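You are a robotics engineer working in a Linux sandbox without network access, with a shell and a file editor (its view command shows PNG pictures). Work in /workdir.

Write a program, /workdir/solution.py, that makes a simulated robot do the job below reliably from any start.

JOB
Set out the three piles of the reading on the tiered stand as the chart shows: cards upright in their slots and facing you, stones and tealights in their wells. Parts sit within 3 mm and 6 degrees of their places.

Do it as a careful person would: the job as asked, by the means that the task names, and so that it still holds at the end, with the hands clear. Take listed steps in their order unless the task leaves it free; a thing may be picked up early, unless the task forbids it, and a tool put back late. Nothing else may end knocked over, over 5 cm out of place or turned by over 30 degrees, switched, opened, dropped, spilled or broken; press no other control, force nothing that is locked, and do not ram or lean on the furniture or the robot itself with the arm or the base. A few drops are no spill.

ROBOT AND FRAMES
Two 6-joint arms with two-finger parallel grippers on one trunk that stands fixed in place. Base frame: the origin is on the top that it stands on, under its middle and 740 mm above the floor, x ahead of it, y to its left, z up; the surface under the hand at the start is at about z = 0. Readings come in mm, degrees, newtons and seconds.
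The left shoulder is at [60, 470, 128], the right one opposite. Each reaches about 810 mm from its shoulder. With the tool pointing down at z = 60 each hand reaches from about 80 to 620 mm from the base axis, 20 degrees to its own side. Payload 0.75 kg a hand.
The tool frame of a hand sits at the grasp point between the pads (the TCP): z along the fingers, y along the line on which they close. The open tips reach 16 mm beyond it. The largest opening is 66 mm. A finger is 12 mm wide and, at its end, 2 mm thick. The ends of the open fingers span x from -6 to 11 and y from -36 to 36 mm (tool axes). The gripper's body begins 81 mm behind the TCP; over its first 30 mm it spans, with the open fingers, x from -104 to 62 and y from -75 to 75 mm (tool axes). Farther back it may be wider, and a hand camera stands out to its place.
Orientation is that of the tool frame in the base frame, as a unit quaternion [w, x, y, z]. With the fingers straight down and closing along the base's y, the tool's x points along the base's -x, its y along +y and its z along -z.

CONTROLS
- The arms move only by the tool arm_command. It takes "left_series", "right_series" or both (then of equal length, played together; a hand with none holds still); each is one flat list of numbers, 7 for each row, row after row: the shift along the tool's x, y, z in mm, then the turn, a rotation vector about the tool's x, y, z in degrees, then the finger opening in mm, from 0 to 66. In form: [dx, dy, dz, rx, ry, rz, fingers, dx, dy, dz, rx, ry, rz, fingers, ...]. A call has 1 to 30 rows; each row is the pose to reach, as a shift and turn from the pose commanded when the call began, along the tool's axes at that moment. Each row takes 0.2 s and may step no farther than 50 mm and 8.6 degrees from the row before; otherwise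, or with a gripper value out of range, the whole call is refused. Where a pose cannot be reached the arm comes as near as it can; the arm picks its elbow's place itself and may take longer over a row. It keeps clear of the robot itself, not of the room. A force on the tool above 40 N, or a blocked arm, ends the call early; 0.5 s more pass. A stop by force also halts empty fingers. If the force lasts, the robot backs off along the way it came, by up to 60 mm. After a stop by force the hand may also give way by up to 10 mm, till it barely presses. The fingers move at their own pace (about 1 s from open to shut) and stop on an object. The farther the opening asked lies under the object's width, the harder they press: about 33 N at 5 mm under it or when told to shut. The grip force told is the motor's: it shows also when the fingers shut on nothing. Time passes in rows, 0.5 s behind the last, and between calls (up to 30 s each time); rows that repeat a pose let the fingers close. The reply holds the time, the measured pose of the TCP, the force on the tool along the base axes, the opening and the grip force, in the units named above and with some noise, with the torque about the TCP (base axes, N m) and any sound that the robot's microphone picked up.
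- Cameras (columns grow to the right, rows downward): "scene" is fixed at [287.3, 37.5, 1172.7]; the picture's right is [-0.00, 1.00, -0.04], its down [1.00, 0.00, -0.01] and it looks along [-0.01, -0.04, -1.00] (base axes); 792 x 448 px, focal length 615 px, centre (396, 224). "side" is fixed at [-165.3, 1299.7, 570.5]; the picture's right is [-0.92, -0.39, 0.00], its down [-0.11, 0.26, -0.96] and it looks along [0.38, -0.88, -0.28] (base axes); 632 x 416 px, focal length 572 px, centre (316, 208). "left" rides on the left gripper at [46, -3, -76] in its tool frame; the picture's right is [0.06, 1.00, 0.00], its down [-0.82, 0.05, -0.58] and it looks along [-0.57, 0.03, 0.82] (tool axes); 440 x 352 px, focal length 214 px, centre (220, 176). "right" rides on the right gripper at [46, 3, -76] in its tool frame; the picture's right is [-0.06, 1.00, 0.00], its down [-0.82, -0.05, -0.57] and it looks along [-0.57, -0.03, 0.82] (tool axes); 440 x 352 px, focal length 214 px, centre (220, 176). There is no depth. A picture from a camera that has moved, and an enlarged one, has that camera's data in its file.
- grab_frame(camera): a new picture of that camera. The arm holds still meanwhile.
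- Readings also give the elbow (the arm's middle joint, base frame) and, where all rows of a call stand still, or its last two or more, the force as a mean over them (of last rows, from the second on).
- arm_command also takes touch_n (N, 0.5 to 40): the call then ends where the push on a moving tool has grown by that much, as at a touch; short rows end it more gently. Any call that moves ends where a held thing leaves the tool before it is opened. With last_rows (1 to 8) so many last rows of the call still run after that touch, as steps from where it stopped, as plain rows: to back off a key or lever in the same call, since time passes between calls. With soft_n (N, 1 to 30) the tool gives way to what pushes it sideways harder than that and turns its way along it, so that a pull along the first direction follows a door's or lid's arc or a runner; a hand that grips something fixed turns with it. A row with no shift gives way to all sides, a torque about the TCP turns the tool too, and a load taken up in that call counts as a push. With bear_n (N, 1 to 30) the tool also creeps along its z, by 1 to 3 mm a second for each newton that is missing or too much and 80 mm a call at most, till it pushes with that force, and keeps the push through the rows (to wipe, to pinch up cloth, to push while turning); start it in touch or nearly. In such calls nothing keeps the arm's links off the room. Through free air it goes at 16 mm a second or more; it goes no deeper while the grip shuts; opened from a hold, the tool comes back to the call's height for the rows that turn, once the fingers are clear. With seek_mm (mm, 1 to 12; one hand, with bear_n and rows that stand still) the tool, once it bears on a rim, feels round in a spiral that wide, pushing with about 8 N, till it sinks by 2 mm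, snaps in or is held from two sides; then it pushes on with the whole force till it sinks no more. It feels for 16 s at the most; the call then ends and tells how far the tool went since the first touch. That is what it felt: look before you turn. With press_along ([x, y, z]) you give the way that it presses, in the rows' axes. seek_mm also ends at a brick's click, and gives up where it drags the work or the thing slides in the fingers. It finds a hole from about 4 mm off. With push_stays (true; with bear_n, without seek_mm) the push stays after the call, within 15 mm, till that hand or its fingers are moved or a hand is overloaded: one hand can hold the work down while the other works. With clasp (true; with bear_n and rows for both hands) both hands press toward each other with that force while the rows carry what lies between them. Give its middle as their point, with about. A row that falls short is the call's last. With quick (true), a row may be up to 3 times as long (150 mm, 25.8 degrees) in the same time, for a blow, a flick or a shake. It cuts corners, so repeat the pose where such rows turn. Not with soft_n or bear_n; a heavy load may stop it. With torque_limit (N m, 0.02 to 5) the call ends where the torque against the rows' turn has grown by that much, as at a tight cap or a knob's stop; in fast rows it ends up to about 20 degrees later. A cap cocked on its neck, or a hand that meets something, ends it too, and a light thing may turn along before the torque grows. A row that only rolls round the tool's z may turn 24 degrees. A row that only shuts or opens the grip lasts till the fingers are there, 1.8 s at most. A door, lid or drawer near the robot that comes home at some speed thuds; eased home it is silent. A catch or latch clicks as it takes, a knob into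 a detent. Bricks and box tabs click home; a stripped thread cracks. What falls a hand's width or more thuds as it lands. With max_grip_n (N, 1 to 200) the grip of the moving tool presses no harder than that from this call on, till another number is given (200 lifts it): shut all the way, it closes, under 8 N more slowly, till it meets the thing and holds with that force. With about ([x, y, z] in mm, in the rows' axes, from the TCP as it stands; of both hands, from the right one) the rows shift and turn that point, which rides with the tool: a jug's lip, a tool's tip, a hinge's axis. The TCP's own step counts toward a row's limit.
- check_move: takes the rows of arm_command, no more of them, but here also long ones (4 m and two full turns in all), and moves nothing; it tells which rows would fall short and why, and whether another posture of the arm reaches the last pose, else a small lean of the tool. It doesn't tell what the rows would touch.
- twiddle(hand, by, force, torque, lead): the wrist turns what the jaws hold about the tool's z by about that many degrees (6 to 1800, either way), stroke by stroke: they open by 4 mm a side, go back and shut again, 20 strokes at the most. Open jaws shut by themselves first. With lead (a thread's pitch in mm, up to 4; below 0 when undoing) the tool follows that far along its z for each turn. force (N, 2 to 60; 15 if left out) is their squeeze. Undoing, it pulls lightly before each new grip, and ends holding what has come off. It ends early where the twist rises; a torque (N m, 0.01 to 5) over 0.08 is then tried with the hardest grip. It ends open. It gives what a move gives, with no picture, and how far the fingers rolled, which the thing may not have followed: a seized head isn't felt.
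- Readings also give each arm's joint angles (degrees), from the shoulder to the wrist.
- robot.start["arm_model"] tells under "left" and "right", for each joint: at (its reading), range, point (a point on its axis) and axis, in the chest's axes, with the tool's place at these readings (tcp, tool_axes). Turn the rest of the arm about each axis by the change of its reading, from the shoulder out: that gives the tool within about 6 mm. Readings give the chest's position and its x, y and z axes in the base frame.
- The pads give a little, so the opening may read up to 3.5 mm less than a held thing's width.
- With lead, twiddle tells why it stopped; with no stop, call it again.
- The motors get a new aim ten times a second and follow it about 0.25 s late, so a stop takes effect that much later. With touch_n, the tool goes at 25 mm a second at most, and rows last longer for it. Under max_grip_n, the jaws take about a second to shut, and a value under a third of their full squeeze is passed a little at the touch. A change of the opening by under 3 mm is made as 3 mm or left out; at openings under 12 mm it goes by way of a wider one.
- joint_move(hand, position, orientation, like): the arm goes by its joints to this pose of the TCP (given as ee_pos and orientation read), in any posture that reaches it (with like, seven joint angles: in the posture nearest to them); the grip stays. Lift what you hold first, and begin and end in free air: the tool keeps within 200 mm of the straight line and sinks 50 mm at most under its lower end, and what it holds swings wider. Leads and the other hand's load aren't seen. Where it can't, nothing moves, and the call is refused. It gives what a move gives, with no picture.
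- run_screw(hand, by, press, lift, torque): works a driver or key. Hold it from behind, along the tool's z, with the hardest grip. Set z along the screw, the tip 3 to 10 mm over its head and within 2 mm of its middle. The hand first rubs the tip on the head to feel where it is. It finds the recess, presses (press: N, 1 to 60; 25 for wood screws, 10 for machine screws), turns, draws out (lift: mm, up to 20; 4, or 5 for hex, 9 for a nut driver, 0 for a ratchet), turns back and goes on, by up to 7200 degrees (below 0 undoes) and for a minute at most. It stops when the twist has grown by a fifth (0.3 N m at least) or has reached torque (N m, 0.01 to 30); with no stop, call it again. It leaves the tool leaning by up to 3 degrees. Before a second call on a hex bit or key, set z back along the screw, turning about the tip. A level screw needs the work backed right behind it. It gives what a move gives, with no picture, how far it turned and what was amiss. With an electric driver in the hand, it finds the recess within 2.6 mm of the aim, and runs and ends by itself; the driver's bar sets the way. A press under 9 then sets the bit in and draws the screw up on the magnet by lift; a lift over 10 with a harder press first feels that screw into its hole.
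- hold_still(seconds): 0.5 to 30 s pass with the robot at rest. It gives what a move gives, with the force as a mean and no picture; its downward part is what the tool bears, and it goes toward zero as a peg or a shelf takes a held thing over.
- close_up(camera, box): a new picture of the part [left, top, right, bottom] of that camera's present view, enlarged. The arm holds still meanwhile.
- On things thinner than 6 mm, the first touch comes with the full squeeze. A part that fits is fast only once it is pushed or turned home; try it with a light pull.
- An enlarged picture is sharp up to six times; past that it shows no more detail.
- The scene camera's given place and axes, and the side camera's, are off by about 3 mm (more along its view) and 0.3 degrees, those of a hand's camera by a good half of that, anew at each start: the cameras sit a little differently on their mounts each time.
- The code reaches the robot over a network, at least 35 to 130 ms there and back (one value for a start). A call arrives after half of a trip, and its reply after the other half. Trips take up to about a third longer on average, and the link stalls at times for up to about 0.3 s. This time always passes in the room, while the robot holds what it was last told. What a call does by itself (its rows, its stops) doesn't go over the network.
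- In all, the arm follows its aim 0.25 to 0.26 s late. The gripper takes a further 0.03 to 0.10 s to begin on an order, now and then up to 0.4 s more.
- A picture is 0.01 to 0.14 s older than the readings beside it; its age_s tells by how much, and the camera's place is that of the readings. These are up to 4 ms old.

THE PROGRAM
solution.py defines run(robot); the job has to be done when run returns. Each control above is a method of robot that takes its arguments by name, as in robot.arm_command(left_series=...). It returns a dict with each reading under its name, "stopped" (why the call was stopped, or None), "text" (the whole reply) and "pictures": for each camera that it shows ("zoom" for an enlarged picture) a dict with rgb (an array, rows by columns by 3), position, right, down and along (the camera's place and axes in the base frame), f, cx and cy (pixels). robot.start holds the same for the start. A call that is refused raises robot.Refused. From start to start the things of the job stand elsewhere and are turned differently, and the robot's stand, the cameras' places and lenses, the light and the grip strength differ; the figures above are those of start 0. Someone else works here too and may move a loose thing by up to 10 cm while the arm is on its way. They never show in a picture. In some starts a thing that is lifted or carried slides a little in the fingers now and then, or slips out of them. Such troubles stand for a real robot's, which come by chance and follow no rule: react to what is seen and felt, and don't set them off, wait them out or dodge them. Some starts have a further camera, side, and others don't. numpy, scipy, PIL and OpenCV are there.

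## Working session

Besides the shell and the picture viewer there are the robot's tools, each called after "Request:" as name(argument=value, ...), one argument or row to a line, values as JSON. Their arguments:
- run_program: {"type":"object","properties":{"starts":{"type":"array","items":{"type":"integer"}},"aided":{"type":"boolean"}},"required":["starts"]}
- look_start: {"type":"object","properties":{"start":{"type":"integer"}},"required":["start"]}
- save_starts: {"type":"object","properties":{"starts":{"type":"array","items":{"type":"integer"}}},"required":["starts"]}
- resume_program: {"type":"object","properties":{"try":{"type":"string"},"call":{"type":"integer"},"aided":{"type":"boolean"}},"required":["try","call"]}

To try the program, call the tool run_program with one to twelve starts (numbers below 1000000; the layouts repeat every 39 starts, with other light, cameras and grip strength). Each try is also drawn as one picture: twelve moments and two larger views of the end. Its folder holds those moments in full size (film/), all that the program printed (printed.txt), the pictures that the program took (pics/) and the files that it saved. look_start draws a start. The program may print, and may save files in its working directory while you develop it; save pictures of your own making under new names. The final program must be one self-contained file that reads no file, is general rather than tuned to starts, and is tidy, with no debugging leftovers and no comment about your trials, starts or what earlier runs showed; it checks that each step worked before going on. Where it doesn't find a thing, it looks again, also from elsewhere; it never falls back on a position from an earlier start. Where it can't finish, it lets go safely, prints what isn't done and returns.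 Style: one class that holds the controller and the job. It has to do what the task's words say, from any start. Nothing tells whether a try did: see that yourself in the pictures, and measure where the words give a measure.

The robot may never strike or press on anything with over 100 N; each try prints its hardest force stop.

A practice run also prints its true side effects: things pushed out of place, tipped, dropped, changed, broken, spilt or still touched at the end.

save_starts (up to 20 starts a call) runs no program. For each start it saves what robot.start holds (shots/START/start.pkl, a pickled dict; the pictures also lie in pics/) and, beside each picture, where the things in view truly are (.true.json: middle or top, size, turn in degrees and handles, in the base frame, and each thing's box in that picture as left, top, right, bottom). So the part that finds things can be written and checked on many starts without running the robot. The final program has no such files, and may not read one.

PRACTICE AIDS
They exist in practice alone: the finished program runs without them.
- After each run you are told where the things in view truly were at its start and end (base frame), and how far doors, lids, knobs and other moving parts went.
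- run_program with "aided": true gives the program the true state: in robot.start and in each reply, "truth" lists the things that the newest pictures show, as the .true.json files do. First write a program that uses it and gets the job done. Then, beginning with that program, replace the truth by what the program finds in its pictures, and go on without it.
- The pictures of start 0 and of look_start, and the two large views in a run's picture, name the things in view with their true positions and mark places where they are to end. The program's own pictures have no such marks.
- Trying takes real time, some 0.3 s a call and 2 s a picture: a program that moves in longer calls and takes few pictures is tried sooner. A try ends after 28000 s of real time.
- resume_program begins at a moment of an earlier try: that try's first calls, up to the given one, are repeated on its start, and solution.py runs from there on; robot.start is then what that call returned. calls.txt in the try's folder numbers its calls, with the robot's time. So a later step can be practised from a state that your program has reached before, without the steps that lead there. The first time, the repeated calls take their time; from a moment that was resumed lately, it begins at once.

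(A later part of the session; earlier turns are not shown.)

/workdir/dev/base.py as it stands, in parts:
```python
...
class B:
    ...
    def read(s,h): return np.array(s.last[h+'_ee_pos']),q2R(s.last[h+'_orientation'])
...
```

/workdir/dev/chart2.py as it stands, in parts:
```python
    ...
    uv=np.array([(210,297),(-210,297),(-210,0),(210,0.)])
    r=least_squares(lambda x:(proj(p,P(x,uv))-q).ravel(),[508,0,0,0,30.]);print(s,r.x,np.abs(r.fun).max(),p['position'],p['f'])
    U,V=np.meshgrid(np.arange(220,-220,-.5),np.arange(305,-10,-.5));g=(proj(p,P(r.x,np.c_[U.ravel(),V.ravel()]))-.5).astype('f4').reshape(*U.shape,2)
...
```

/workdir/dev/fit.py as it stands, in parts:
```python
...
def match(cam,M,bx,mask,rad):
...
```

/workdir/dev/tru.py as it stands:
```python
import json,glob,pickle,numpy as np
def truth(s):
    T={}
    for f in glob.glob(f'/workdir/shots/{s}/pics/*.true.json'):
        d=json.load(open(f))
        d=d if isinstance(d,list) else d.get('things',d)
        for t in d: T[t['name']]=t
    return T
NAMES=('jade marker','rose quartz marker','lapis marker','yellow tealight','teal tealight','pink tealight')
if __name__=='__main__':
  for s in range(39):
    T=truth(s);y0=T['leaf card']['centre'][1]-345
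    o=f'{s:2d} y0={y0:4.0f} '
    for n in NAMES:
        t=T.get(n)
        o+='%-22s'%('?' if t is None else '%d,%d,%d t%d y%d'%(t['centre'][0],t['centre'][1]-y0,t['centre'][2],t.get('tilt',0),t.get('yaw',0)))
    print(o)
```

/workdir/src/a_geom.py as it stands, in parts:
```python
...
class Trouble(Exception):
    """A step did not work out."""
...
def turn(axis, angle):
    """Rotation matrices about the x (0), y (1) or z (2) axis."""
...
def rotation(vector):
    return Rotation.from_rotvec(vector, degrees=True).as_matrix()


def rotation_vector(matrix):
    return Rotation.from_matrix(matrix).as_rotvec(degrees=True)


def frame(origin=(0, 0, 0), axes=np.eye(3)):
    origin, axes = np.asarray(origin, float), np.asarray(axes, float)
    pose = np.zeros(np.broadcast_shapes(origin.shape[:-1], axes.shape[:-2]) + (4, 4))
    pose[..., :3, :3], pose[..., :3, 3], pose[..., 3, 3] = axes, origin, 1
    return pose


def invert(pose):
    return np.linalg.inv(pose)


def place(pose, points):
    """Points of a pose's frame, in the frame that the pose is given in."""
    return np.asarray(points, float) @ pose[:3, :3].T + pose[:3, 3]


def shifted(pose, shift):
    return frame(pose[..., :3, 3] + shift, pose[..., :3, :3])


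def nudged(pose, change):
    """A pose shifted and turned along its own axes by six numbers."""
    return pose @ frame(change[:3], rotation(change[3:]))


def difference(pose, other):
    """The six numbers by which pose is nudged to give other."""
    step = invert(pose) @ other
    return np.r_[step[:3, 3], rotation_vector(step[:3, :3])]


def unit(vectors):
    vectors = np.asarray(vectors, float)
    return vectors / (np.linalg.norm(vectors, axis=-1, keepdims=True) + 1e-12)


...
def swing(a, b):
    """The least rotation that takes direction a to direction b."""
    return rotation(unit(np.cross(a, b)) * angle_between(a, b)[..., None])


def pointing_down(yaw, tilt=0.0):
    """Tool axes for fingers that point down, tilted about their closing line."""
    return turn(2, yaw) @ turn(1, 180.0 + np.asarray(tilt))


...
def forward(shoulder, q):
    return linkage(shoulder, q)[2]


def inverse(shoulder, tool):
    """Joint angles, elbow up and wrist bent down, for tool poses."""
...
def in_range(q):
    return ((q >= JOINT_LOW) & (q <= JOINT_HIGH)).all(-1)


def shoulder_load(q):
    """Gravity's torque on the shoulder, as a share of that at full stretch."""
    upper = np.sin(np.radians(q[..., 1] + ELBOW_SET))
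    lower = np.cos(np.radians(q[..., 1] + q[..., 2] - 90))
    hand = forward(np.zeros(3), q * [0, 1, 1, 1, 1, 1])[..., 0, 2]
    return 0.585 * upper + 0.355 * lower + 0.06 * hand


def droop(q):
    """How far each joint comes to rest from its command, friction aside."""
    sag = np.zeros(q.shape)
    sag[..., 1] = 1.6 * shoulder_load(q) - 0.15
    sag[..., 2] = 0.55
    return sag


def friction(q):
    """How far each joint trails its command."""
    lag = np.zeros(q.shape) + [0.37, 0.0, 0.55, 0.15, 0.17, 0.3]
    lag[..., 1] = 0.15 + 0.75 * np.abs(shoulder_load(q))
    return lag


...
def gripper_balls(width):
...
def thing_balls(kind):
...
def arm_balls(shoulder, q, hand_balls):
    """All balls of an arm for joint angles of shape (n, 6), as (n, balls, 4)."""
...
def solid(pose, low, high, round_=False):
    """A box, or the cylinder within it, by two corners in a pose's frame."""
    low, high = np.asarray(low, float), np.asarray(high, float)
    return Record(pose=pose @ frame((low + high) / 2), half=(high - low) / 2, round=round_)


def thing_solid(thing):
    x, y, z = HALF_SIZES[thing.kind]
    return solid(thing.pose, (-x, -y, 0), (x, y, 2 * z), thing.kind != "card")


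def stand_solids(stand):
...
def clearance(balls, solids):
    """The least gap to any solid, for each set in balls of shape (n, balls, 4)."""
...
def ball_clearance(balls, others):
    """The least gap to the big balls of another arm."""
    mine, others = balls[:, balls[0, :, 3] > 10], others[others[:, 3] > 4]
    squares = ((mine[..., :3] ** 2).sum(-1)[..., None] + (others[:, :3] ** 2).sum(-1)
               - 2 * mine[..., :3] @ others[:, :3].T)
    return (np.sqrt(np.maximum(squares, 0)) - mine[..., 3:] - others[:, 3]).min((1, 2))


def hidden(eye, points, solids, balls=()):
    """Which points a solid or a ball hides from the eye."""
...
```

```bash
cd /workdir/src; cat > b_edges.py <<'E'

# --------------------------------------------------------------------------
# Pictures and edge models

BRIGHTNESS, WARMTH = 0, 1


def make_view(picture, pose, balls):
    """A picture with its camera's pose and the robot's balls at that moment."""
    smooth = cv2.GaussianBlur(picture["rgb"].astype(np.float32), (0, 0), 0.7)
    logs = np.log(smooth + 8)
    tones = np.dstack([np.log(smooth.mean(2) + 8), 1.2 * (logs[..., 0] - logs[..., 2])])
    return Record(rgb=smooth, tones=tones, pose=pose, balls=balls, f=picture["f"],
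                  centre=np.array([picture["cx"], picture["cy"]]) - 0.5,
                  size=np.array(smooth.shape[1::-1]))


def given_pose(picture):
    left, _, right = np.linalg.svd(np.transpose([picture[k] for k in ("right", "down", "along")]))
    return frame(picture["position"], left @ right)


def project(view, points):
    local = (points - view.pose[:3, 3]) @ view.pose[:3, :3]
    return view.centre + view.f * local[..., :2] / np.maximum(local[..., 2:], 1e-3)


def rays(view, pixels):
    flat = (np.asarray(pixels, float) - view.centre) / view.f
    return unit(np.concatenate([flat, np.ones_like(flat[..., :1])], axis=-1) @ view.pose[:3, :3].T)


def sample(image, pixels):
    """The image at pixels of shape (rows, columns, 2)."""
    pixels = np.clip(pixels, -9, 9999).astype(np.float32)
    return cv2.remap(image, pixels[..., 0], pixels[..., 1], cv2.INTER_CUBIC,
                     borderMode=cv2.BORDER_REPLICATE)


def in_picture(view, points, border=3):
    pixels = project(view, points)
    return ((pixels > border) & (pixels < view.size - 1 - border)).all(-1)


def seen(view, points, solids=()):
    return in_picture(view, points) & ~hidden(view.pose[:3, 3], points, solids, view.balls)


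def edge(a, b, dark, tone, step=8.0, trim=4.0):
    """Rows of point, direction, direction of the lower tone, and kind of tone."""
    a, b = np.array(a, float), np.array(b, float)
    length = np.linalg.norm(b - a)
    places = np.linspace(trim, length - trim, max(3, round(length / step)))
    return np.array([[*(a + unit(b - a) * s), *unit(b - a), *dark, tone] for s in places])


def moved_edges(pose, edges):
    axes = pose[:3, :3]
    return np.c_[place(pose, edges[:, :3]), edges[:, 3:6] @ axes.T, edges[:, 6:9] @ axes.T,
                 edges[:, 9]]


def stand_edges():
    """Slots and wells are dark; the outline is warm wood against the grey mat."""
    edges, half = [], SLOT_HALF_LENGTH
    back = STEP_START + 3 * STEP_DEPTH
    for i, top in enumerate(STEP_TOPS):
        start = STEP_START + i * STEP_DEPTH
        x = start + STEP_DEPTH / 2
        for y in PILE_YS:
            edges += [edge((x + dx, y - half, top + dz), (x + dx, y + half, top + dz),
                           (-np.sign(dx), 0, 0), BRIGHTNESS) for dx, dz in ((1.1, -2), (-2.9, 0))]
            edges += [edge((x - 1, y + end, top - 2), (x + 1, y + end, top - 2),
                           (0, -np.sign(end), 0), BRIGHTNESS, trim=0.8) for end in (-49.8, 49.8)]
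        edges += [edge((start, y, top - 1), (start + STEP_DEPTH, y, top - 1), (0, np.sign(y), 0),
                       WARMTH, 4) for y in (-STAND_HALF_WIDTH, STAND_HALF_WIDTH)]
    edges += [edge((STAND_FRONT, y, TRAY_TOP - 1), (STEP_START, y, TRAY_TOP - 1),
                   (0, np.sign(y), 0), WARMTH, 4) for y in (-STAND_HALF_WIDTH, STAND_HALF_WIDTH)]
    edges += [edge((x, -STAND_HALF_WIDTH, z - 1), (x, STAND_HALF_WIDTH, z - 1), (np.sign(x), 0, 0),
                   WARMTH) for x, z in ((STAND_FRONT, TRAY_TOP), (back, STEP_TOPS[-1]))]
    for y in PILE_YS:
        for well in WELLS.values():
            for axes in turn(2, np.arange(0, 360, 15)):
                point = (WELL_X, y + well.y, TRAY_TOP - 0.9) + well.radius * axes[:, 0]
                edges.append([[*point, *axes[:, 1], *-axes[:, 0], BRIGHTNESS]])
    return np.vstack(edges)


def lay_edges(view, edges, solids):
    """Pixels of the edges, their normals toward the lower tone, and which are seen."""
    points, eye = edges[:, :3], view.pose[:3, 3]
    pixels = project(view, points)
    along = unit(project(view, points + 0.5 * edges[:, 3:6]) - pixels)
    normals = along[:, ::-1] * [-1, 1]
    normals *= np.sign(((project(view, points + 0.5 * edges[:, 6:9]) - pixels) * normals)
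                       .sum(1, keepdims=True))
    outline = (edges[:, 9] != WARMTH) | (((eye - points) * edges[:, 6:9]).sum(1) < -2)
    return pixels, normals, outline & seen(view, points, solids)


def match_edges(view, edges, solids, radius):
    """For each visible edge point, the nearest fitting step in the picture."""
    pixels, normals, shown = lay_edges(view, edges, solids)
    index = np.flatnonzero(shown)
    pixels, normals = pixels[index], normals[index]
    if not len(index):
        return Record(index=index, pixels=pixels, normals=normals, weights=np.zeros(0))
    steps = np.arange(-radius - 1, radius + 1.01, 0.5)
    rows = np.arange(len(index))
    tones = sample(view.tones, pixels[:, None] + steps[:, None] * normals[:, None])
    tones = tones[rows, :, edges[index, 9].astype(int)]
    falls, steps = tones[:, :-2] - tones[:, 2:], steps[1:-1]
    best = (falls * np.exp(-0.5 * (steps / radius) ** 2))[:, 1:-1].argmax(1) + 1
    before, peak, after = (falls[rows, best + k] for k in (-1, 0, 1))
    curve = np.minimum(before - 2 * peak + after, -1e-6)
    offsets = steps[best] + 0.25 * np.clip((before - after) / curve, -2, 2)
    weights = np.clip((peak - 0.025) / 0.06, 0, 1) * (peak >= np.maximum(before, after) - 0.003)
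    return Record(index=index, pixels=pixels + offsets[:, None] * normals, normals=normals,
                  weights=weights)


def fit_edges(views, edges, pose, spread, radii, solids=(), tolerance=0.7):
    """Refine the pose of an edge model, which may stray by about spread (six numbers)."""
    first, prior = pose, np.diag(1 / np.square(np.asarray(spread, float)))
    for radius in radii:
        matches = [match_edges(view, moved_edges(pose, edges), solids, radius) for view in views]
        weights = np.concatenate([match.weights for match in matches])

        def misses(at):
            return np.concatenate([
                ((project(view, place(at, edges[match.index, :3])) - match.pixels)
                 * match.normals).sum(1) for view, match in zip(views, matches)])

        for _ in range(4):
            miss = misses(pose)
            slopes = np.transpose([(misses(nudged(pose, d)) - miss) / 0.01 for d in 0.01 * np.eye(6)])
            trust = 4 * weights / (1 + (miss / max(0.6 * tolerance, radius / 4)) ** 2) ** 2
            information = slopes.T @ (slopes * trust[:, None])
            pull = slopes.T @ (trust * miss) + prior @ difference(first, pose)
            pose = nudged(pose, -np.linalg.solve(information + prior, pull))
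    good = (weights > 0.3) & (np.abs(miss) < tolerance)
    return Record(pose=pose, information=information, count=good.sum(),
                  share=good.sum() / max(len(good), 1))


def best_shift(view, edges, solids, reach):
    """The shift in pixels, up to reach, that lays the edges best on the picture."""
    if not hasattr(view, "slopes"):
        tones = cv2.GaussianBlur(view.tones, (0, 0), 0.8)
        slopes = np.stack([cv2.Sobel(tones, -1, 1, 0), cv2.Sobel(tones, -1, 0, 1)], axis=-1) / 8
        slopes /= np.linalg.norm(slopes, axis=-1, keepdims=True) + 0.04
        view.slopes = np.pad(slopes.transpose(2, 3, 0, 1), [(0, 0)] * 2 + [(60, 60)] * 2)
    pixels, normals, shown = lay_edges(view, edges, solids)
    score = np.zeros((2 * reach + 1,) * 2, np.float32)
    for (u, v), normal, tone in zip(pixels[shown].round().astype(int) + 60, normals[shown],
                                    edges[shown, 9].astype(int)):
        patch = view.slopes[tone, :, v - reach:v + reach + 1, u - reach:u + reach + 1]
        score -= normal[0] * patch[0] + normal[1] * patch[1]
    v, u = np.unravel_index(score.argmax(), score.shape)
    return score.max(), np.array([u, v]) - reach


def resect(view, edges, solids, doubt):
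    """The camera's true pose from known edges; its aim may be off by doubt degrees."""
    first, best = view.pose, (-np.inf, view.pose)
    if doubt > 1:
        aims = (-3, 0, 3) if doubt > 3 else (0,)
        for change in np.stack(np.meshgrid(aims, aims, np.arange(-doubt, doubt + 0.1, 1.5)), -1) \
                .reshape(-1, 3):
            view.pose = first @ frame(axes=rotation(change))
            score, (u, v) = best_shift(view, edges[::2], solids, 12)
            if score > best[0]:
                best = score, view.pose @ frame(axes=rotation(np.degrees([v, -u, 0]) / view.f))
    view.pose = guess = best[1]
    fit = fit_edges([view], moved_edges(invert(guess), edges), guess,
                    [3 + 4 * doubt] * 3 + [1 + doubt] * 3,
                    (6, 4, 3, 2, 2) if doubt > 1 else (3, 2, 2), solids)
    view.pose = first
    fit.pose = guess @ invert(fit.pose) @ guess
    return fit


def plan_grid(xs, ys, z):
    x, y = np.meshgrid(xs, ys, indexing="ij")
    return np.dstack([x, y, np.full(x.shape, z)])


def find_stand(view):
    """The pose of the stand, a warm oblong on a grey mat, in a picture from above."""
    grid = plan_grid(np.arange(40, 640, 3.0), np.arange(-520, 520, 3.0), 45.0)
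    warmth = sample(view.tones[..., WARMTH], project(view, grid))
    warmth = np.where(in_picture(view, grid), warmth, np.median(warmth)).astype(np.float32)
    local = plan_grid(np.arange(-171, 172, 3.0), np.arange(-240, 241, 3.0), 0.0)
    best = (-np.inf, None)
    for yaw in range(-20, 21, 2):
        x, y, _ = np.moveaxis(np.abs(local @ turn(2, yaw)), -1, 0)
        out = np.maximum(x + STAND_FRONT, y - STAND_HALF_WIDTH)
        inner, ring = (out < 0) & (out > -30), (out > 0) & (out < 24)
        contrast = cv2.filter2D(warmth, -1, inner / inner.sum() - ring / ring.sum())
        where = np.unravel_index(contrast.argmax(), contrast.shape)
        if contrast.max() > best[0]:
            best = contrast.max(), frame(grid[where] * [1, 1, 0], turn(2, yaw))
    rough, edges, best = best[1], stand_edges(), (-np.inf, None)
    size = (view.pose[2, 3] - 45) / view.f
    for yaw in np.arange(-4, 4.1, 1.0):
        pose = rough @ frame(axes=turn(2, yaw))
        score, shift = best_shift(view, moved_edges(pose, edges), stand_solids(pose),
                                  int(24 / size))
        if score > best[0]:
            best = score, shifted(pose, size * (view.pose[:3, :2] @ shift) * [1, 1, 0])
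    fit = fit_edges([view], edges, best[1], (10, 10, 6, 0.4, 0.4, 2), (4, 3, 2, 2),
                    stand_solids(best[1]))
    heading = np.degrees(np.arctan2(fit.pose[1, 0], fit.pose[0, 0]))
    return frame(fit.pose[:3, 3] * [1, 1, 0], turn(2, heading)), fit

E
cd ..; cat > dev/t_stand.py <<'E'
import sys,pickle,time; sys.path.insert(0,'/workdir/dev')
for f in('a_geom','b_edges'): exec(open(f'/workdir/src/{f}.py').read())
from tru import truth
np.set_printoptions(suppress=True,precision=2,linewidth=200)
def tool(d,h):
    w,x,y,z=d[h+'_orientation'];return frame(d[h+'_ee_pos'],Rotation.from_quat([x,y,z,w]).as_matrix())
def balls(d):
    return np.vstack([arm_balls(S,inverse(S,tool(d,h))[None],gripper_balls(66))[0] for h,S in(('left',np.array([60,470,128.])),('right',np.array([60,-470,128.])))])
if __name__=='__main__':
  for s in range(40):
    d=pickle.load(open(f'shots/{s}/start.pkl','rb'));p=d['pictures']['scene'];t=time.time()
    v=make_view(p,given_pose(p),balls(d));st,fit=find_stand(v);y0=truth(s)['leaf card']['centre'][1]-345
    print(s,st[:2,3]-[291,y0],rotation_vector(fit.pose[:3,:3]),fit.pose[2,3].round(1),fit.count,round(fit.share,2),round(time.time()-t,1),end=' | ' if s%2==0 else '\n')
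E
python3 dev/t_stand.py
```

```text
0 [0.25 3.43] [-0.02 -0.22  0.08] 12.4 507 0.84 0.2 | 1 [-0.94  5.77] [-0.35  0.04  0.09] 7.4 455 0.81 0.2
2 [-0.81 -7.64] [-0.21  0.04  0.42] 6.3 300 0.85 0.2 | 3 [-2.99 -2.46] [-0.54 -0.02  0.15] 6.5 474 0.85 0.2
4 [-7.38 -0.17] [-0.32 -0.28 -0.01] 10.6 489 0.87 0.2 | 5 [-2.58  1.72] [-0.05  0.24  0.36] 8.0 484 0.87 0.2
6 [0.14 5.25] [0.19 0.13 0.04] 11.3 524 0.86 0.2 | 7 [-5.46 -1.7 ] [-1.04 -0.12 -0.62] 6.3 427 0.76 0.2
8 [-17.11   7.78] [-0.47 -0.21  0.28] 9.8 271 0.81 0.2 | 9 [0.6  8.89] [-0.4  -0.28 -0.16] 6.1 458 0.82 0.2
10 [-3.82  8.8 ] [-0.61 -0.08 -0.06] 0.6 415 0.8 0.2 | 11 [ 4.  -2.1] [-0.45 -0.24  0.16] 6.3 384 0.84 0.2
12 [-2.5  -1.31] [-0.75  0.05 -0.22] -0.5 322 0.8 0.2 | 13 [2.83 5.81] [ 0.28  0.16 -0.02] 1.6 195 0.87 0.2
14 [ 0.24 -2.54] [-0.36 -0.09 -0.14] 11.0 476 0.85 0.2 | 15 [ 1.56 -9.62] [-0.6  -0.13  0.03] 4.2 428 0.86 0.2
16 [-3.09  1.67] [0.13 0.05 0.15] -1.9 395 0.87 0.2 | 17 [0.71 1.15] [-0.8  -0.31 -0.16] 4.5 457 0.82 0.2
18 [-2.35  0.1 ] [-0.46 -0.26 -0.24] 5.2 298 0.77 0.2 | 19 [-2.88 -6.37] [-0.61 -0.14 -0.25] 4.9 473 0.84 0.2
20 [3.18 3.61] [-0.13  0.08  0.44] 6.1 457 0.9 0.2 | 21 [-7.82  7.35] [-0.5  -0.05 -0.24] 3.0 434 0.85 0.2
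22 [4.21 0.4 ] [-0.78  0.03 -0.04] 6.2 471 0.84 0.2 | 23 [ 4.   -2.62] [ 0.12 -0.08  0.24] 1.9 454 0.89 0.2
24 [ 0.13 -0.27] [ 0.12 -0.12 -0.1 ] 6.1 419 0.82 0.2 | 25 [-2.29  4.59] [-0.69 -0.38 -0.03] 9.8 454 0.81 0.2
26 [ 1.49 -3.47] [-0.68 -0.37 -0.37] 7.7 442 0.79 0.2 | 27 [-4.77 -2.65] [-0.21 -0.07  0.2 ] 5.5 521 0.86 0.2
28 [-3.36  1.51] [-0.49 -0.06  0.23] 7.3 463 0.83 0.2 | 29 [-3.93  1.14] [-0.44 -0.24 -0.15] 5.4 461 0.82 0.2
30 [-4.18  1.83] [-0.33 -0.3  -0.01] 8.1 457 0.82 0.2 | 31 [-0.55  2.3 ] [-0.36 -0.15  0.02] 2.7 432 0.85 0.2
32 [ 2.81 -2.6 ] [-0.75 -0.16 -0.12] 10.8 443 0.79 0.2 | 33 [-2.53 -3.85] [-0.79 -0.21  0.07] 9.0 453 0.81 0.2
34 [ 3.57 12.65] [-0.21 -0.17  0.16] 5.0 443 0.87 0.2 | 35 [ 3.02 -0.68] [-0.83 -0.29 -0.28] 6.6 471 0.84 0.2
36 [ 1.51 -1.41] [-0.35 -0.16  0.12] 7.2 461 0.9 0.2 | 37 [ 1.93 -4.39] [-0.74  0.01 -0.07] 14.0 455 0.81 0.2
38 [ 4.15 -3.4 ] [-0.22 -0.15  0.35] 14.0 459 0.83 0.2 | 39 [-7.71  4.1 ] [-0.13 -0.07 -0.51] 5.1 452 0.81 0.2
```

```bash
cd /workdir/src; cat > d_motion.py <<'E'

# --------------------------------------------------------------------------
# The controller and the job

# What is unknown about an arm, and by how much: joint offsets, shoulder place,
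# camera mount (shift, turn) and how the joints give under their load.
UNKNOWNS = np.r_[1.5, 1.5, 1.5, 3, 3, 3, 8, 8, 4, 1.5, 1.5, 1.5, 0.2, 0.2, 0.2, 0.3]
# The camera's line of sight, in tool axes, that the fingers never cover.
SIGHT = unit([-0.16, 0.0, 1.0])
# Rough mm of hand travel for a degree of each joint.
TRAVEL = np.array([8.0, 8.0, 6.0, 4.0, 4.0, 3.0])


class Reading:
    """Drives both arms and lays out the reading."""

    def __init__(self, robot):
        self.robot = robot
        self.arms = [self.new_arm(name, side) for name, side in (("left", 1), ("right", -1))]
        self.stand = self.chart = self.scene_pose = None
        self.things = []
        self.racks = []
        self.random = np.random.default_rng(0)
        self.take(robot.start)
        for arm in self.arms:
            arm.mount = invert(arm.read) @ given_pose(robot.start["pictures"][arm.name])
            arm.asked = arm.width

    def new_arm(self, name, side):
        start = self.robot.start
        shoulder = np.add(start["chest position"], start["arm_model"][name]["point"][1])
        return Record(name=name, side=side, base=shoulder, shoulder=shoulder, held=None,
                      error=np.zeros(len(UNKNOWNS)), sightings=[], command=None,
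                      goal=None, lean=np.zeros(6))

    def other(self, arm):
        return self.arms[arm is self.arms[0]]

    # ---- readings

    def take(self, reply):
        """Keep the readings of a reply."""
        for arm in self.arms:
            if arm.name + "_ee_pos" in reply:
                w, x, y, z = reply[arm.name + "_orientation"]
                arm.read = frame(reply[arm.name + "_ee_pos"],
                                 Rotation.from_quat([x, y, z, w]).as_matrix())
                arm.joints = reply[arm.name + "_joint angles"]
                arm.width = reply[arm.name + "_width"]
            self.correct(arm)
        return reply

    def correct(self, arm):
        """Work out an arm's true angles and tool pose from its readings."""
        arm.read_q = inverse(arm.base, arm.read)
        arm.shoulder = arm.base + arm.error[6:9]
        arm.q = arm.read_q + self.offsets(arm.error, arm.read_q)
        arm.tool = forward(arm.shoulder, arm.q)

    @staticmethod
    def offsets(error, q):
        return error[:6] + error[15] * (shoulder_load(q)[..., None] - 0.7) * np.eye(6)[1]

    def camera_pose(self, arm, error, read_q):
        tool = forward(arm.base + error[6:9], read_q + self.offsets(error, read_q))
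        return tool @ nudged(arm.mount, error[9:15])

    # ---- the room

    def hand_balls(self, arm, width=None):
        balls = gripper_balls(arm.width if width is None else width)
        if arm.held is None:
            return balls
        load = thing_balls(arm.held.kind)
        return np.vstack([balls, np.c_[place(invert(arm.grip), load[:, :3]), load[:, 3]]])

    def balls_now(self, arm):
        return arm_balls(arm.shoulder, arm.q[None], self.hand_balls(arm))[0]

    def furniture(self):
        """The solids that block a view."""
        solids = stand_solids(self.stand) if self.stand is not None else []
        if self.chart is not None:
            half = CHART_WIDTH / 2 + 2
            solids.append(solid(self.chart, (0, -half, -12), (12, half, CHART_HEIGHT + 2)))
        return solids + [solid(rack, (-10, -57, -10), (10, 57, 18)) for rack in self.racks]

    def loose(self, skip=()):
        carried = [arm.held for arm in self.arms]
        return [thing_solid(thing) for thing in self.things
                if thing.pose is not None and not any(thing is s for s in (*skip, *carried))]

    def obstacles(self, skip=()):
        world = frame()
        solids = [solid(world, (-400, -900, -99), (900, 900, 0)),
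                  solid(world, (-52, -52, 0), (52, 52, 1200), True),
                  solid(world, (760, -900, 0), (900, 900, 1200)),
                  solid(world, (-400, -900, 0), (900, -680, 1200)),
                  solid(world, (-400, 790, 0), (900, 900, 1200))]
        solids += [solid(frame(arm.shoulder * [1, 1, 0]), (-r, -r, 0), (r, r, top), True)
                   for arm in self.arms for r, top in ((112, 22), (62, 170))]
        if self.stand is not None:
            solids.append(solid(self.stand, (-121, -410, -9), (164, 410, MAT_TOP)))
        return solids + self.furniture() + self.loose(skip) + self.unexplored()

    def unexplored(self):
        """Room that counts as filled while the chart and the cards are not yet found."""
        solids = []
        if self.chart is None:
            solids.append(solid(frame((490, 0, 0), turn(1, 25.0)), (0, -420, 0), (99, 420, 320)))
        if not self.racks:
            solids.append(solid(frame(), (150, -560, 0), (520, 560, 160)))
        return solids

    def gaps(self, arm, q, hand_balls, solids):
        """An arm's clearance from the solids and the other arm, at each row of angles."""
        balls = arm_balls(arm.shoulder, np.atleast_2d(q), hand_balls)
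        return np.minimum(clearance(balls[:, :-3], solids),
                          ball_clearance(balls, self.balls_now(self.other(arm))) - 15)

    # ---- moving

    def anchor(self, arm, rise=0.0):
        """Make the commanded pose known by naming one outright."""
        for lift in (rise, 0.0):
            pose = shifted(arm.read, lift * UP)
            x, y, z, w = Rotation.from_matrix(pose[:3, :3]).as_quat().tolist()
            try:
                self.take(self.robot.joint_move(hand=arm.name, position=pose[:3, 3].tolist(),
                                                orientation=[w, x, y, z], like=arm.joints))
            except self.robot.Refused:
                continue
            arm.command, arm.goal, arm.lean = pose, arm.q, np.zeros(6)
            return
        self.assume_command(arm)

    def assume_command(self, arm):
        arm.command = forward(arm.base, arm.read_q - droop(arm.q))
        arm.goal, arm.lean = arm.q, np.zeros(6)

    def play(self, arm, path, width=None, **options):
        """Run through rows of true angles, leading each joint by its droop and friction."""
        arm.asked = arm.asked if width is None else float(width)
        poses = [arm.command]
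        for q in path:
            arm.lean = np.clip(arm.lean + (q - arm.goal) / 0.06, -1, 1)
            arm.goal = q
            pose = forward(arm.base, q - self.offsets(arm.error, q - arm.error[:6]) - droop(q)
                           + friction(q) * arm.lean)
            step = difference(poses[-1], pose)
            parts = int(max(np.linalg.norm(step[:3]) / 49, np.linalg.norm(step[3:]) / 8.4)) + 1
            poses += [nudged(poses[-1], step * i / parts) for i in range(1, parts)] + [pose]
        for first in range(1, len(poses), 30):
            batch = poses[first:first + 30]
            rows = [[*difference(arm.command, pose), arm.asked] for pose in batch]
            reply = self.take(self.robot.arm_command(
                **{arm.name + "_series": np.round(rows, 4).ravel().tolist()}, **options))
            arm.command = batch[-1]
            if reply["stopped"]:
                self.assume_command(arm)
                arm.adrift = True
                raise Trouble(f"the {arm.name} arm was stopped: {reply['stopped']}")

    @staticmethod
    def eased(length, pace):
        """Shares of a way for each row, starting and ending slowly."""
        rows = int(np.ceil(np.pi / 2 * length / pace)) + 1
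        return (1 - np.cos(np.pi * np.arange(1, rows + 1) / rows)) / 2

    def route(self, arm, target, width, margin=14.0):
        """Way points in joint space that keep clear of everything."""
        hand, solids = self.hand_balls(arm, max(width, arm.width)), self.obstacles()
        ends = np.array([arm.q, target])
        nodes = [ends]
        tools = forward(arm.shoulder, ends)
        nodes += [inverse(arm.shoulder, shifted(tools, rise * UP)) for rise in (35, 80, 140)]
        blend = self.random.uniform(-0.1, 1.1, (90, 1))
        nodes.append(ends[0] + blend * (ends[1] - ends[0]) + [0, -12, 0, 0, 0, 0]
                     + self.random.normal(size=(90, 6)) * [12, 14, 18, 10, 10, 10])
        nodes = np.vstack(nodes)
        usable = in_range(nodes) & (self.gaps(arm, nodes, hand, solids) > margin)
        usable[:2] = True
        nodes = nodes[usable]
        end_gaps = self.gaps(arm, ends, hand, solids)
        lengths = np.linalg.norm((nodes[:, None] - nodes) * TRAVEL, axis=-1)
        costs, checked = lengths + 120, np.zeros(lengths.shape, bool)
        for _ in range(250):
            _, before = dijkstra(costs, indices=1, return_predecessors=True)
            if before[0] < 0:
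                break
            way = [0]
            while way[-1] != 1:
                way.append(before[way[-1]])
            for i, j in zip(way, way[1:]):
                if checked[i, j]:
                    continue
                q = np.linspace(nodes[i], nodes[j], int(lengths[i, j] / 14) + 2)
                away = np.linalg.norm((q[:, None] - ends) * TRAVEL, axis=-1)
                wanted = np.minimum(margin, (end_gaps - 2 + 0.1 * away).min(1))
                if (self.gaps(arm, q, hand, solids) < wanted).any():
                    costs[i, j] = costs[j, i] = 0
                    break
                checked[i, j] = checked[j, i] = True
            else:
                return nodes[way]
        if margin > 8:
            return self.route(arm, target, width, margin - 3)
        raise Trouble(f"the {arm.name} arm finds no free way")

    def travel(self, arm, target, width=None):
        """Go through free air to these joint angles."""
        width = arm.asked if width is None else width
        if getattr(arm, "adrift", False):
            arm.adrift = False
            self.anchor(arm)
        way, path = self.route(arm, target, width), []
        for a, b in zip(way, way[1:]):
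            poses = forward(arm.shoulder, np.linspace(a, b, 6))
            steps = np.array([difference(*pair) for pair in zip(poses, poses[1:])])
            length = max(np.linalg.norm(steps[:, :3], axis=1).sum(),
                         5.5 * np.linalg.norm(steps[:, 3:], axis=1).sum())
            path += list(a + self.eased(length, 44)[:, None] * (b - a))
        self.play(arm, path, width)

    def glide(self, arm, pose, pace=12.0, width=None):
        """Go straight to a tool pose; what each joint lacks now is made up for."""
        step = difference(arm.tool, pose)
        length = max(np.linalg.norm(step[:3]), 3 * np.linalg.norm(step[3:]))
        poses = np.array([nudged(arm.tool, share * step) for share in self.eased(length, pace)])
        self.play(arm, inverse(arm.shoulder, poses) + arm.goal - arm.q, width)

    def trim(self, arm, pose, point=(0, 0, 0), within=0.5, lean=1.5):
        """Bring a point of the tool's frame exactly to where it is in that tool pose.

        The big joints stick and jump, so small misses are left to the wrist.
        """
        target = place(pose, point)

        def misses(q):
            tool = forward(arm.shoulder, q)
            return np.r_[(place(tool, point) - target) * [1, 1, 0.4] / within,
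                         rotation_vector(tool[:3, :3] @ pose[:3, :3].T) / lean]

        for _ in range(7):
            miss = misses(arm.q)
            if max(np.linalg.norm(miss[:3]), np.linalg.norm(miss[3:])) < 1:
                return True
            slopes = np.transpose([(misses(arm.q + d) - miss) / 0.01 for d in 0.01 * np.eye(6)])
            free = np.abs(inverse(arm.shoulder, pose) - arm.q) > [0.3, 0.2, 0.6, -1, -1, -1]
            scale = np.array([4, 4, 4, 1, 1, 1])
            step = np.zeros(6)
            step[free] = -np.linalg.lstsq(slopes[:, free] * scale[:, None], miss * scale)[0]
            self.play(arm, [arm.goal + share * step for share in (0.5, 0.85, 1)])
        return np.linalg.norm(misses(arm.q)[:3]) < 2

    def set_fingers(self, arm, width, **options):
        self.play(arm, [arm.goal] * 2, width, **options)

    def park(self, arm):
        self.travel(arm, np.array([-8.0 * arm.side, -28, 105, 0, 100, -8.0 * arm.side]))

    # ---- looking

    def view(self, picture, arm):
        pose = self.camera_pose(arm, arm.error, arm.read_q) if arm else self.scene_pose
        balls = [arm_balls(a.shoulder, a.q[None], gripper_balls(a.width))[0] for a in self.arms]
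        view = make_view(picture, given_pose(picture) if pose is None else pose, np.vstack(balls))
        view.camera = arm.name if arm else "scene"
        return view

    def look(self, arm=None):
        """A picture from an arm's camera, or else from the scene camera."""
        camera = arm.name if arm else "scene"
        return self.view(self.robot.grab_frame(camera=camera)["pictures"][camera], arm)

    def zoom(self, arm, points):
        """An enlarged picture of the part of a camera's view that holds these points."""
        camera = arm.name if arm else "scene"
        whole = self.view(self.robot.start["pictures"][camera], arm)
        pixels = project(whole, np.asarray(points, float))
        scale = np.clip((np.ptp(pixels, axis=0) / whole.size).max(), 1 / 6, 1)
        size = np.ceil(scale * whole.size / 2) * 2
        corner = np.clip((pixels.min(0) + pixels.max(0) - size) // 2, 0, whole.size - size)
        box = np.r_[corner, corner + size].astype(int).tolist()
        return self.view(self.robot.close_up(camera=camera, box=box)["pictures"]["zoom"], arm)

    def vantage(self, arm, points, wishes, distances, yaws=range(-180, 180, 30), rate=None):
        """Joint angles from which the camera has these points in plain view.

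        wishes are directions to look in, the best first; rate may add a cost for
        each camera pose.
        """
        points = np.atleast_2d(points)
        rank, distance, yaw = [a.ravel() for a in np.meshgrid(range(len(wishes)), distances, yaws)]
        sight = unit(wishes)[rank]
        axes = pointing_down(yaw)
        axes = swing(axes @ SIGHT, sight) @ axes
        eyes = points.mean(0) - distance[:, None] * sight
        tools = frame(eyes - axes @ arm.mount[:3, 3], axes)
        q = inverse(arm.shoulder, tools)
        cost = (0.5 * rank + np.abs(distance - distances[0]) / 80
                + np.linalg.norm((q - arm.q) * TRAVEL, axis=1) / 700
                + np.maximum(0, 45 - q[:, 2]) / 30)
        if rate is not None:
            cost += rate(tools @ arm.mount)
        hand, solids = self.hand_balls(arm, max(arm.width, arm.asked)), self.obstacles()
        usable = np.flatnonzero(in_range(q))
        if len(usable):
            usable = usable[self.gaps(arm, q[usable], hand, solids) > 16]
        blockers = self.furniture() + self.loose()
        others, best = self.balls_now(self.other(arm)), (np.inf, None)
        for i in usable[np.argsort(cost[usable])]:
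            if cost[i] > best[0]:
                break
            total = cost[i] + 12 * hidden(eyes[i], points, blockers, others).mean()
            if total < best[0]:
                best = total, q[i]
        return best[1]

    # ---- calibration

    def sight_stand(self, arm, view=None):
        """Find the stand in the arm's picture and refine what is known of the arm."""
        view = view or self.look(arm)
        doubt = (7.5, 3, 3)[len(arm.sightings)] if len(arm.sightings) < 3 else 1
        fit = resect(view, moved_edges(self.stand, stand_edges()),
                     self.furniture() + self.loose(), doubt)
        if fit.count < 50 or fit.share < 0.5:
            return None
        slack = np.diag(np.square([0.25] * 3 + [0.07] * 3))
        spread = np.linalg.inv(fit.information / 2 + 1e-6 * np.eye(6)) + slack
        arm.sightings.append(Record(read_q=arm.read_q, pose=fit.pose,
                                    weight=np.linalg.cholesky(np.linalg.inv(spread)).T))

        def misses(error):
            parts = [s.weight @ difference(s.pose, self.camera_pose(arm, error, s.read_q))
                     for s in arm.sightings]
            return np.concatenate([part / (1 + part @ part / 40) ** 0.25 for part in parts]
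                                  + [error / UNKNOWNS])

        before = arm.q
        arm.error = least_squares(misses, arm.error, x_scale=UNKNOWNS, max_nfev=25).x
        self.correct(arm)
        arm.goal = arm.goal + arm.q - before
        view.pose = fit.pose
        return view

    def calibrate(self, arm):
        """Look at the stand from many postures; return the views."""
        side, views = arm.side, []
        across = np.array([0.0, -side, 0.0])
        ahead = np.array([1.0, 0.0, 0.0])
        postures = [((-10, 60), 0.2 * across, 330, 0), ((0, 110), 0.1 * across, 270, -80),
                    ((0, 110), 0.3 * across, 270, 80), ((0, -60), 0.9 * across, 280, 90),
                    ((0, -20), 0.6 * across, 260, -90), ((0, 60), 0.7 * ahead, 270, 0),
                    ((-30, 130), -0.3 * ahead, 260, -30)]
        for (x, y), slant, distance, yaw in postures:
            wishes = [slant + more * across - UP for more in (0, 0.2, 0.45, 0.8)]
            q = self.vantage(arm, place(self.stand, (x, side * y, 60)), wishes,
                             distance + np.array([0, 30, 60]), [side * yaw])
            if q is not None:
                self.travel(arm, q)
                views.append(self.sight_stand(arm))
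        views = [view for view in views if view is not None]
        if len(views) < 4:
            raise Trouble(f"the {arm.name} camera cannot make out the stand")
        return views

E
cat > ../dev/dbg.py <<'E'

import pickle, time
np.set_printoptions(suppress=True, precision=2, linewidth=200)
class Debug(Reading):
    def __init__(s, robot):
        s.log=[]; s.truth={}; s.calls=0; s.tag=''; s.t0=time.time(); s.notes=open('notes.txt','w')
        super().__init__(robot)
    def say(s,*a):
        print(f'[{s.calls} t={s.t:.0f}]',*a,file=s.notes,flush=True)
    def take(s, reply):
        for t in reply.get('truth') or []: s.truth[t['name']]=t
        s.t=reply.get('t',0); s.last=reply; s.calls+=1
        return super().take(reply)
    def view(s, picture, arm):
        v=super().view(picture, arm)
        if not any(picture is p for p in s.robot.start['pictures'].values()):
            s.calls+=1
            s.log.append(dict(pic=picture,pose=v.pose.copy(),balls=v.balls,camera=v.camera,tag=s.tag,t=s.t,call=s.calls,
               arms=[dict(read_q=a.read_q,error=a.error.copy(),mount=a.mount,base=a.base,tool=a.tool,width=a.width,grip=getattr(a,'grip',None),held=a.held and a.held.name) for a in s.arms],
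               things=[dict(name=getattr(t,'name',None),kind=t.kind,pose=t.pose) for t in s.things],racks=list(s.racks),chart=s.chart))
            v.n=len(s.log)-1
        return v
    def save(s):
        pickle.dump(dict(log=s.log,stand=s.stand,start=s.robot.start,sightings=[[vars(x) for x in a.sightings] for a in s.arms],error=[a.error for a in s.arms]),open('log.pkl','wb'))
        print('calls',s.calls,'pics',len(s.log),'t',s.t,'real',round(time.time()-s.t0))
    def get_truth(s,cam='scene'):
        r=s.robot.grab_frame(camera=cam); s.calls+=1
        for t in r.get('truth') or []: s.truth[t['name']]=t
        return s.truth
E
cat > ../dev/e1.py <<'E'
def run(robot):
    j=Debug(robot)
    try:
        for a in j.arms: j.anchor(a,30)
        for a in j.arms: j.park(a)
        v=j.look(); j.stand,fit=find_stand(v); j.say(j.stand[:2,3])
        for a in j.arms:
            j.calibrate(a)
            j.say(a.name,a.error)
            for s in a.sightings: j.say('  ',s.read_q,difference(s.pose,j.camera_pose(a,a.error,s.read_q)),s.weight@difference(s.pose,j.camera_pose(a,a.error,s.read_q)))
            for k in range(4):
                pose=frame(place(j.stand,(j.random.uniform(-60,60),a.side*j.random.uniform(0,120),230)),pointing_down(j.random.uniform(-90,90)))
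                pose[:3,:3]=turn(0,-25.*a.side)@pose[:3,:3]
                q=inverse(a.shoulder,shifted(pose,30*UP))
                if not in_range(q): continue
                j.travel(a,q); j.say('travel',a.q-q,q); j.glide(a,pose); j.say('glide',a.q-inverse(a.shoulder,pose),a.tool[:3,3]-pose[:3,3])
                c=j.calls; ok=j.trim(a,pose,(0,0,120)); j.say('trim',ok,j.calls-c,a.q-inverse(a.shoulder,pose),place(a.tool,(0,0,120))-place(pose,(0,0,120)))
                for d in(4,4,8,12):
                    p0=a.tool; j.glide(a,shifted(p0,-d*UP),pace=4); j.say('   down',d,place(a.tool,(0,0,120))-place(p0,(0,0,120)),a.goal-a.q)
                v=j.look(a); p=v.pose; v=j.sight_stand(a,v)
                if v: j.say('   sight',place(invert(p)@v.pose,(0,-100,200))-(0,-100,200),difference(p,v.pose))
            j.park(a)
    finally: j.save()
E
cat > ../b.sh <<'E'
#!/bin/bash
cd /workdir; cat src/[a-z]_*.py > solution.py
if [ -n "$1" ]; then cat dev/dbg.py dev/$1.py >> solution.py; fi
python3 -m py_compile solution.py && wc -l solution.py
E
chmod +x ../b.sh; ../b.sh e1
```

```text
928 solution.py
```

Request:
run_program(
  starts=[7,22],
)

```text
start 7: the program ran to its end; ended at 227 s after 136 calls; force stops 0; side effects: none; picture: runs/008_start7/film.png
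truly, at the start (base frame, mm): moon card middle [312.0, -345.0, 82.0], turned -90.0 degrees; flame card middle [282.0, 345.0, 82.0], turned -90.0 degrees; leaf card middle [382.0, 345.0, 82.0], turned -90.0 degrees; heart card middle [432.0, -345.0, 82.0], turned -90.0 degrees; sun card middle [252.0, -345.0, 82.0], turned -90.0 degrees; star card middle [432.0, 345.0, 82.0], turned -90.0 degrees; river card middle [332.0, 345.0, 82.0], turned -90.0 degrees; key card middle [372.0, -345.0, 82.0], turned -90.0 degrees; feather card middle [232.0, 345.0, 82.0], turned -90.0 degrees; jade marker middle [427.0, -193.0, 30.0], turned 179.0 degrees; yellow tealight middle [323.0, 237.0, 17.0], turned 90.0 degrees; rose quartz marker middle [244.0, 217.0, 30.0], turned -27.0 degrees; teal tealight middle [445.0, -81.0, 17.0], turned 22.0 degrees; lapis marker middle [606.0, 241.0, 21.0], turned -14.0 degrees; pink tealight middle [246.0, -259.0, 17.0], turned -90.0 degrees; tiered stand middle [291.0, 0.0, 46.0], turned -90.0 degrees
truly, at the end (base frame, mm): moon card middle [312.0, -345.0, 82.0], turned -90.0 degrees; flame card middle [282.0, 345.0, 82.0], turned -90.0 degrees; leaf card middle [382.0, 345.0, 82.0], turned -90.0 degrees; heart card middle [432.0, -345.0, 82.0], turned -90.0 degrees; sun card middle [252.0, -345.0, 82.0], turned -90.0 degrees; star card middle [432.0, 345.0, 82.0], turned -90.0 degrees; river card middle [332.0, 345.0, 82.0], turned -90.0 degrees; key card middle [372.0, -345.0, 82.0], turned -90.0 degrees; feather card middle [232.0, 345.0, 82.0], turned -90.0 degrees; jade marker middle [427.0, -193.0, 30.0], turned 179.0 degrees; yellow tealight middle [323.0, 237.0, 17.0], turned 90.0 degrees; rose quartz marker middle [244.0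, 217.0, 30.0], turned -27.0 degrees; teal tealight middle [445.0, -81.0, 17.0], turned 22.0 degrees; lapis marker middle [606.0, 241.0, 21.0], turned -14.0 degrees; pink tealight middle [246.0, -259.0, 17.0], turned -90.0 degrees; sun cloth middle [439.0, 564.0, 25.0], its own corners [[325.0, 579.0, 54.0], [368.0, 530.0, 1.0], [599.0, 545.0, 15.0], [464.0, 706.0, 12.0]], 31% lying open
calls 137 pics 23 t 226.5 real 149

start 22: the program ran to its end; ended at 228 s after 144 calls; force stops 0; side effects: none; picture: runs/008_start22/film.png
truly, at the start (base frame, mm): moon card middle [312.0, -445.0, 82.0], turned -90.0 degrees; flame card middle [282.0, 245.0, 82.0], turned -90.0 degrees; leaf card middle [382.0, 245.0, 82.0], turned -90.0 degrees; heart card middle [432.0, -445.0, 82.0], turned -90.0 degrees; sun card middle [252.0, -445.0, 82.0], turned -90.0 degrees; star card middle [432.0, 245.0, 82.0], turned -90.0 degrees; river card middle [332.0, 245.0, 82.0], turned -90.0 degrees; key card middle [372.0, -445.0, 82.0], turned -90.0 degrees; feather card middle [232.0, 245.0, 82.0], turned -90.0 degrees; jade marker middle [335.0, -366.0, 30.0], turned -105.0 degrees; yellow tealight middle [277.0, 142.0, 17.0], turned -123.0 degrees; rose quartz marker middle [385.0, 133.0, 30.0], turned 124.0 degrees; teal tealight middle [446.0, -220.0, 17.0], turned 124.0 degrees; lapis marker middle [494.0, 191.0, 21.0], turned 60.0 degrees; pink tealight middle [462.0, -317.0, 16.0], turned -147.0 degrees; sun cloth middle [439.0, 464.0, 25.0], its own corners [[325.0, 479.0, 54.0], [368.0, 430.0, 1.0], [598.0, 445.0, 15.0], [463.0, 606.0, 12.0]], 31% lying open
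truly, at the end (base frame, mm): moon card middle [312.0, -445.0, 82.0], turned -90.0 degrees; flame card middle [282.0, 245.0, 82.0], turned -90.0 degrees; leaf card middle [382.0, 245.0, 82.0], turned -90.0 degrees; heart card middle [432.0, -445.0, 82.0], turned -90.0 degrees; sun card middle [252.0, -445.0, 82.0], turned -90.0 degrees; star card middle [432.0, 245.0, 82.0], turned -90.0 degrees; river card middle [332.0, 245.0, 82.0], turned -90.0 degrees; key card middle [372.0, -445.0, 82.0], turned -90.0 degrees; feather card middle [232.0, 245.0, 82.0], turned -90.0 degrees; jade marker middle [335.0, -366.0, 30.0], turned -105.0 degrees; yellow tealight middle [277.0, 142.0, 17.0], turned -123.0 degrees; rose quartz marker middle [385.0, 133.0, 30.0], turned 124.0 degrees; teal tealight middle [446.0, -220.0, 17.0], turned 124.0 degrees; lapis marker middle [494.0, 191.0, 21.0], turned 60.0 degrees; pink tealight middle [462.0, -317.0, 16.0], turned -147.0 degrees; sun cloth middle [439.0, 464.0, 25.0], its own corners [[325.0, 479.0, 54.0], [368.0, 430.0, 1.0], [598.0, 445.0, 15.0], [463.0, 606.0, 12.0]], 31% lying open
calls 145 pics 23 t 228.4 real 152
```

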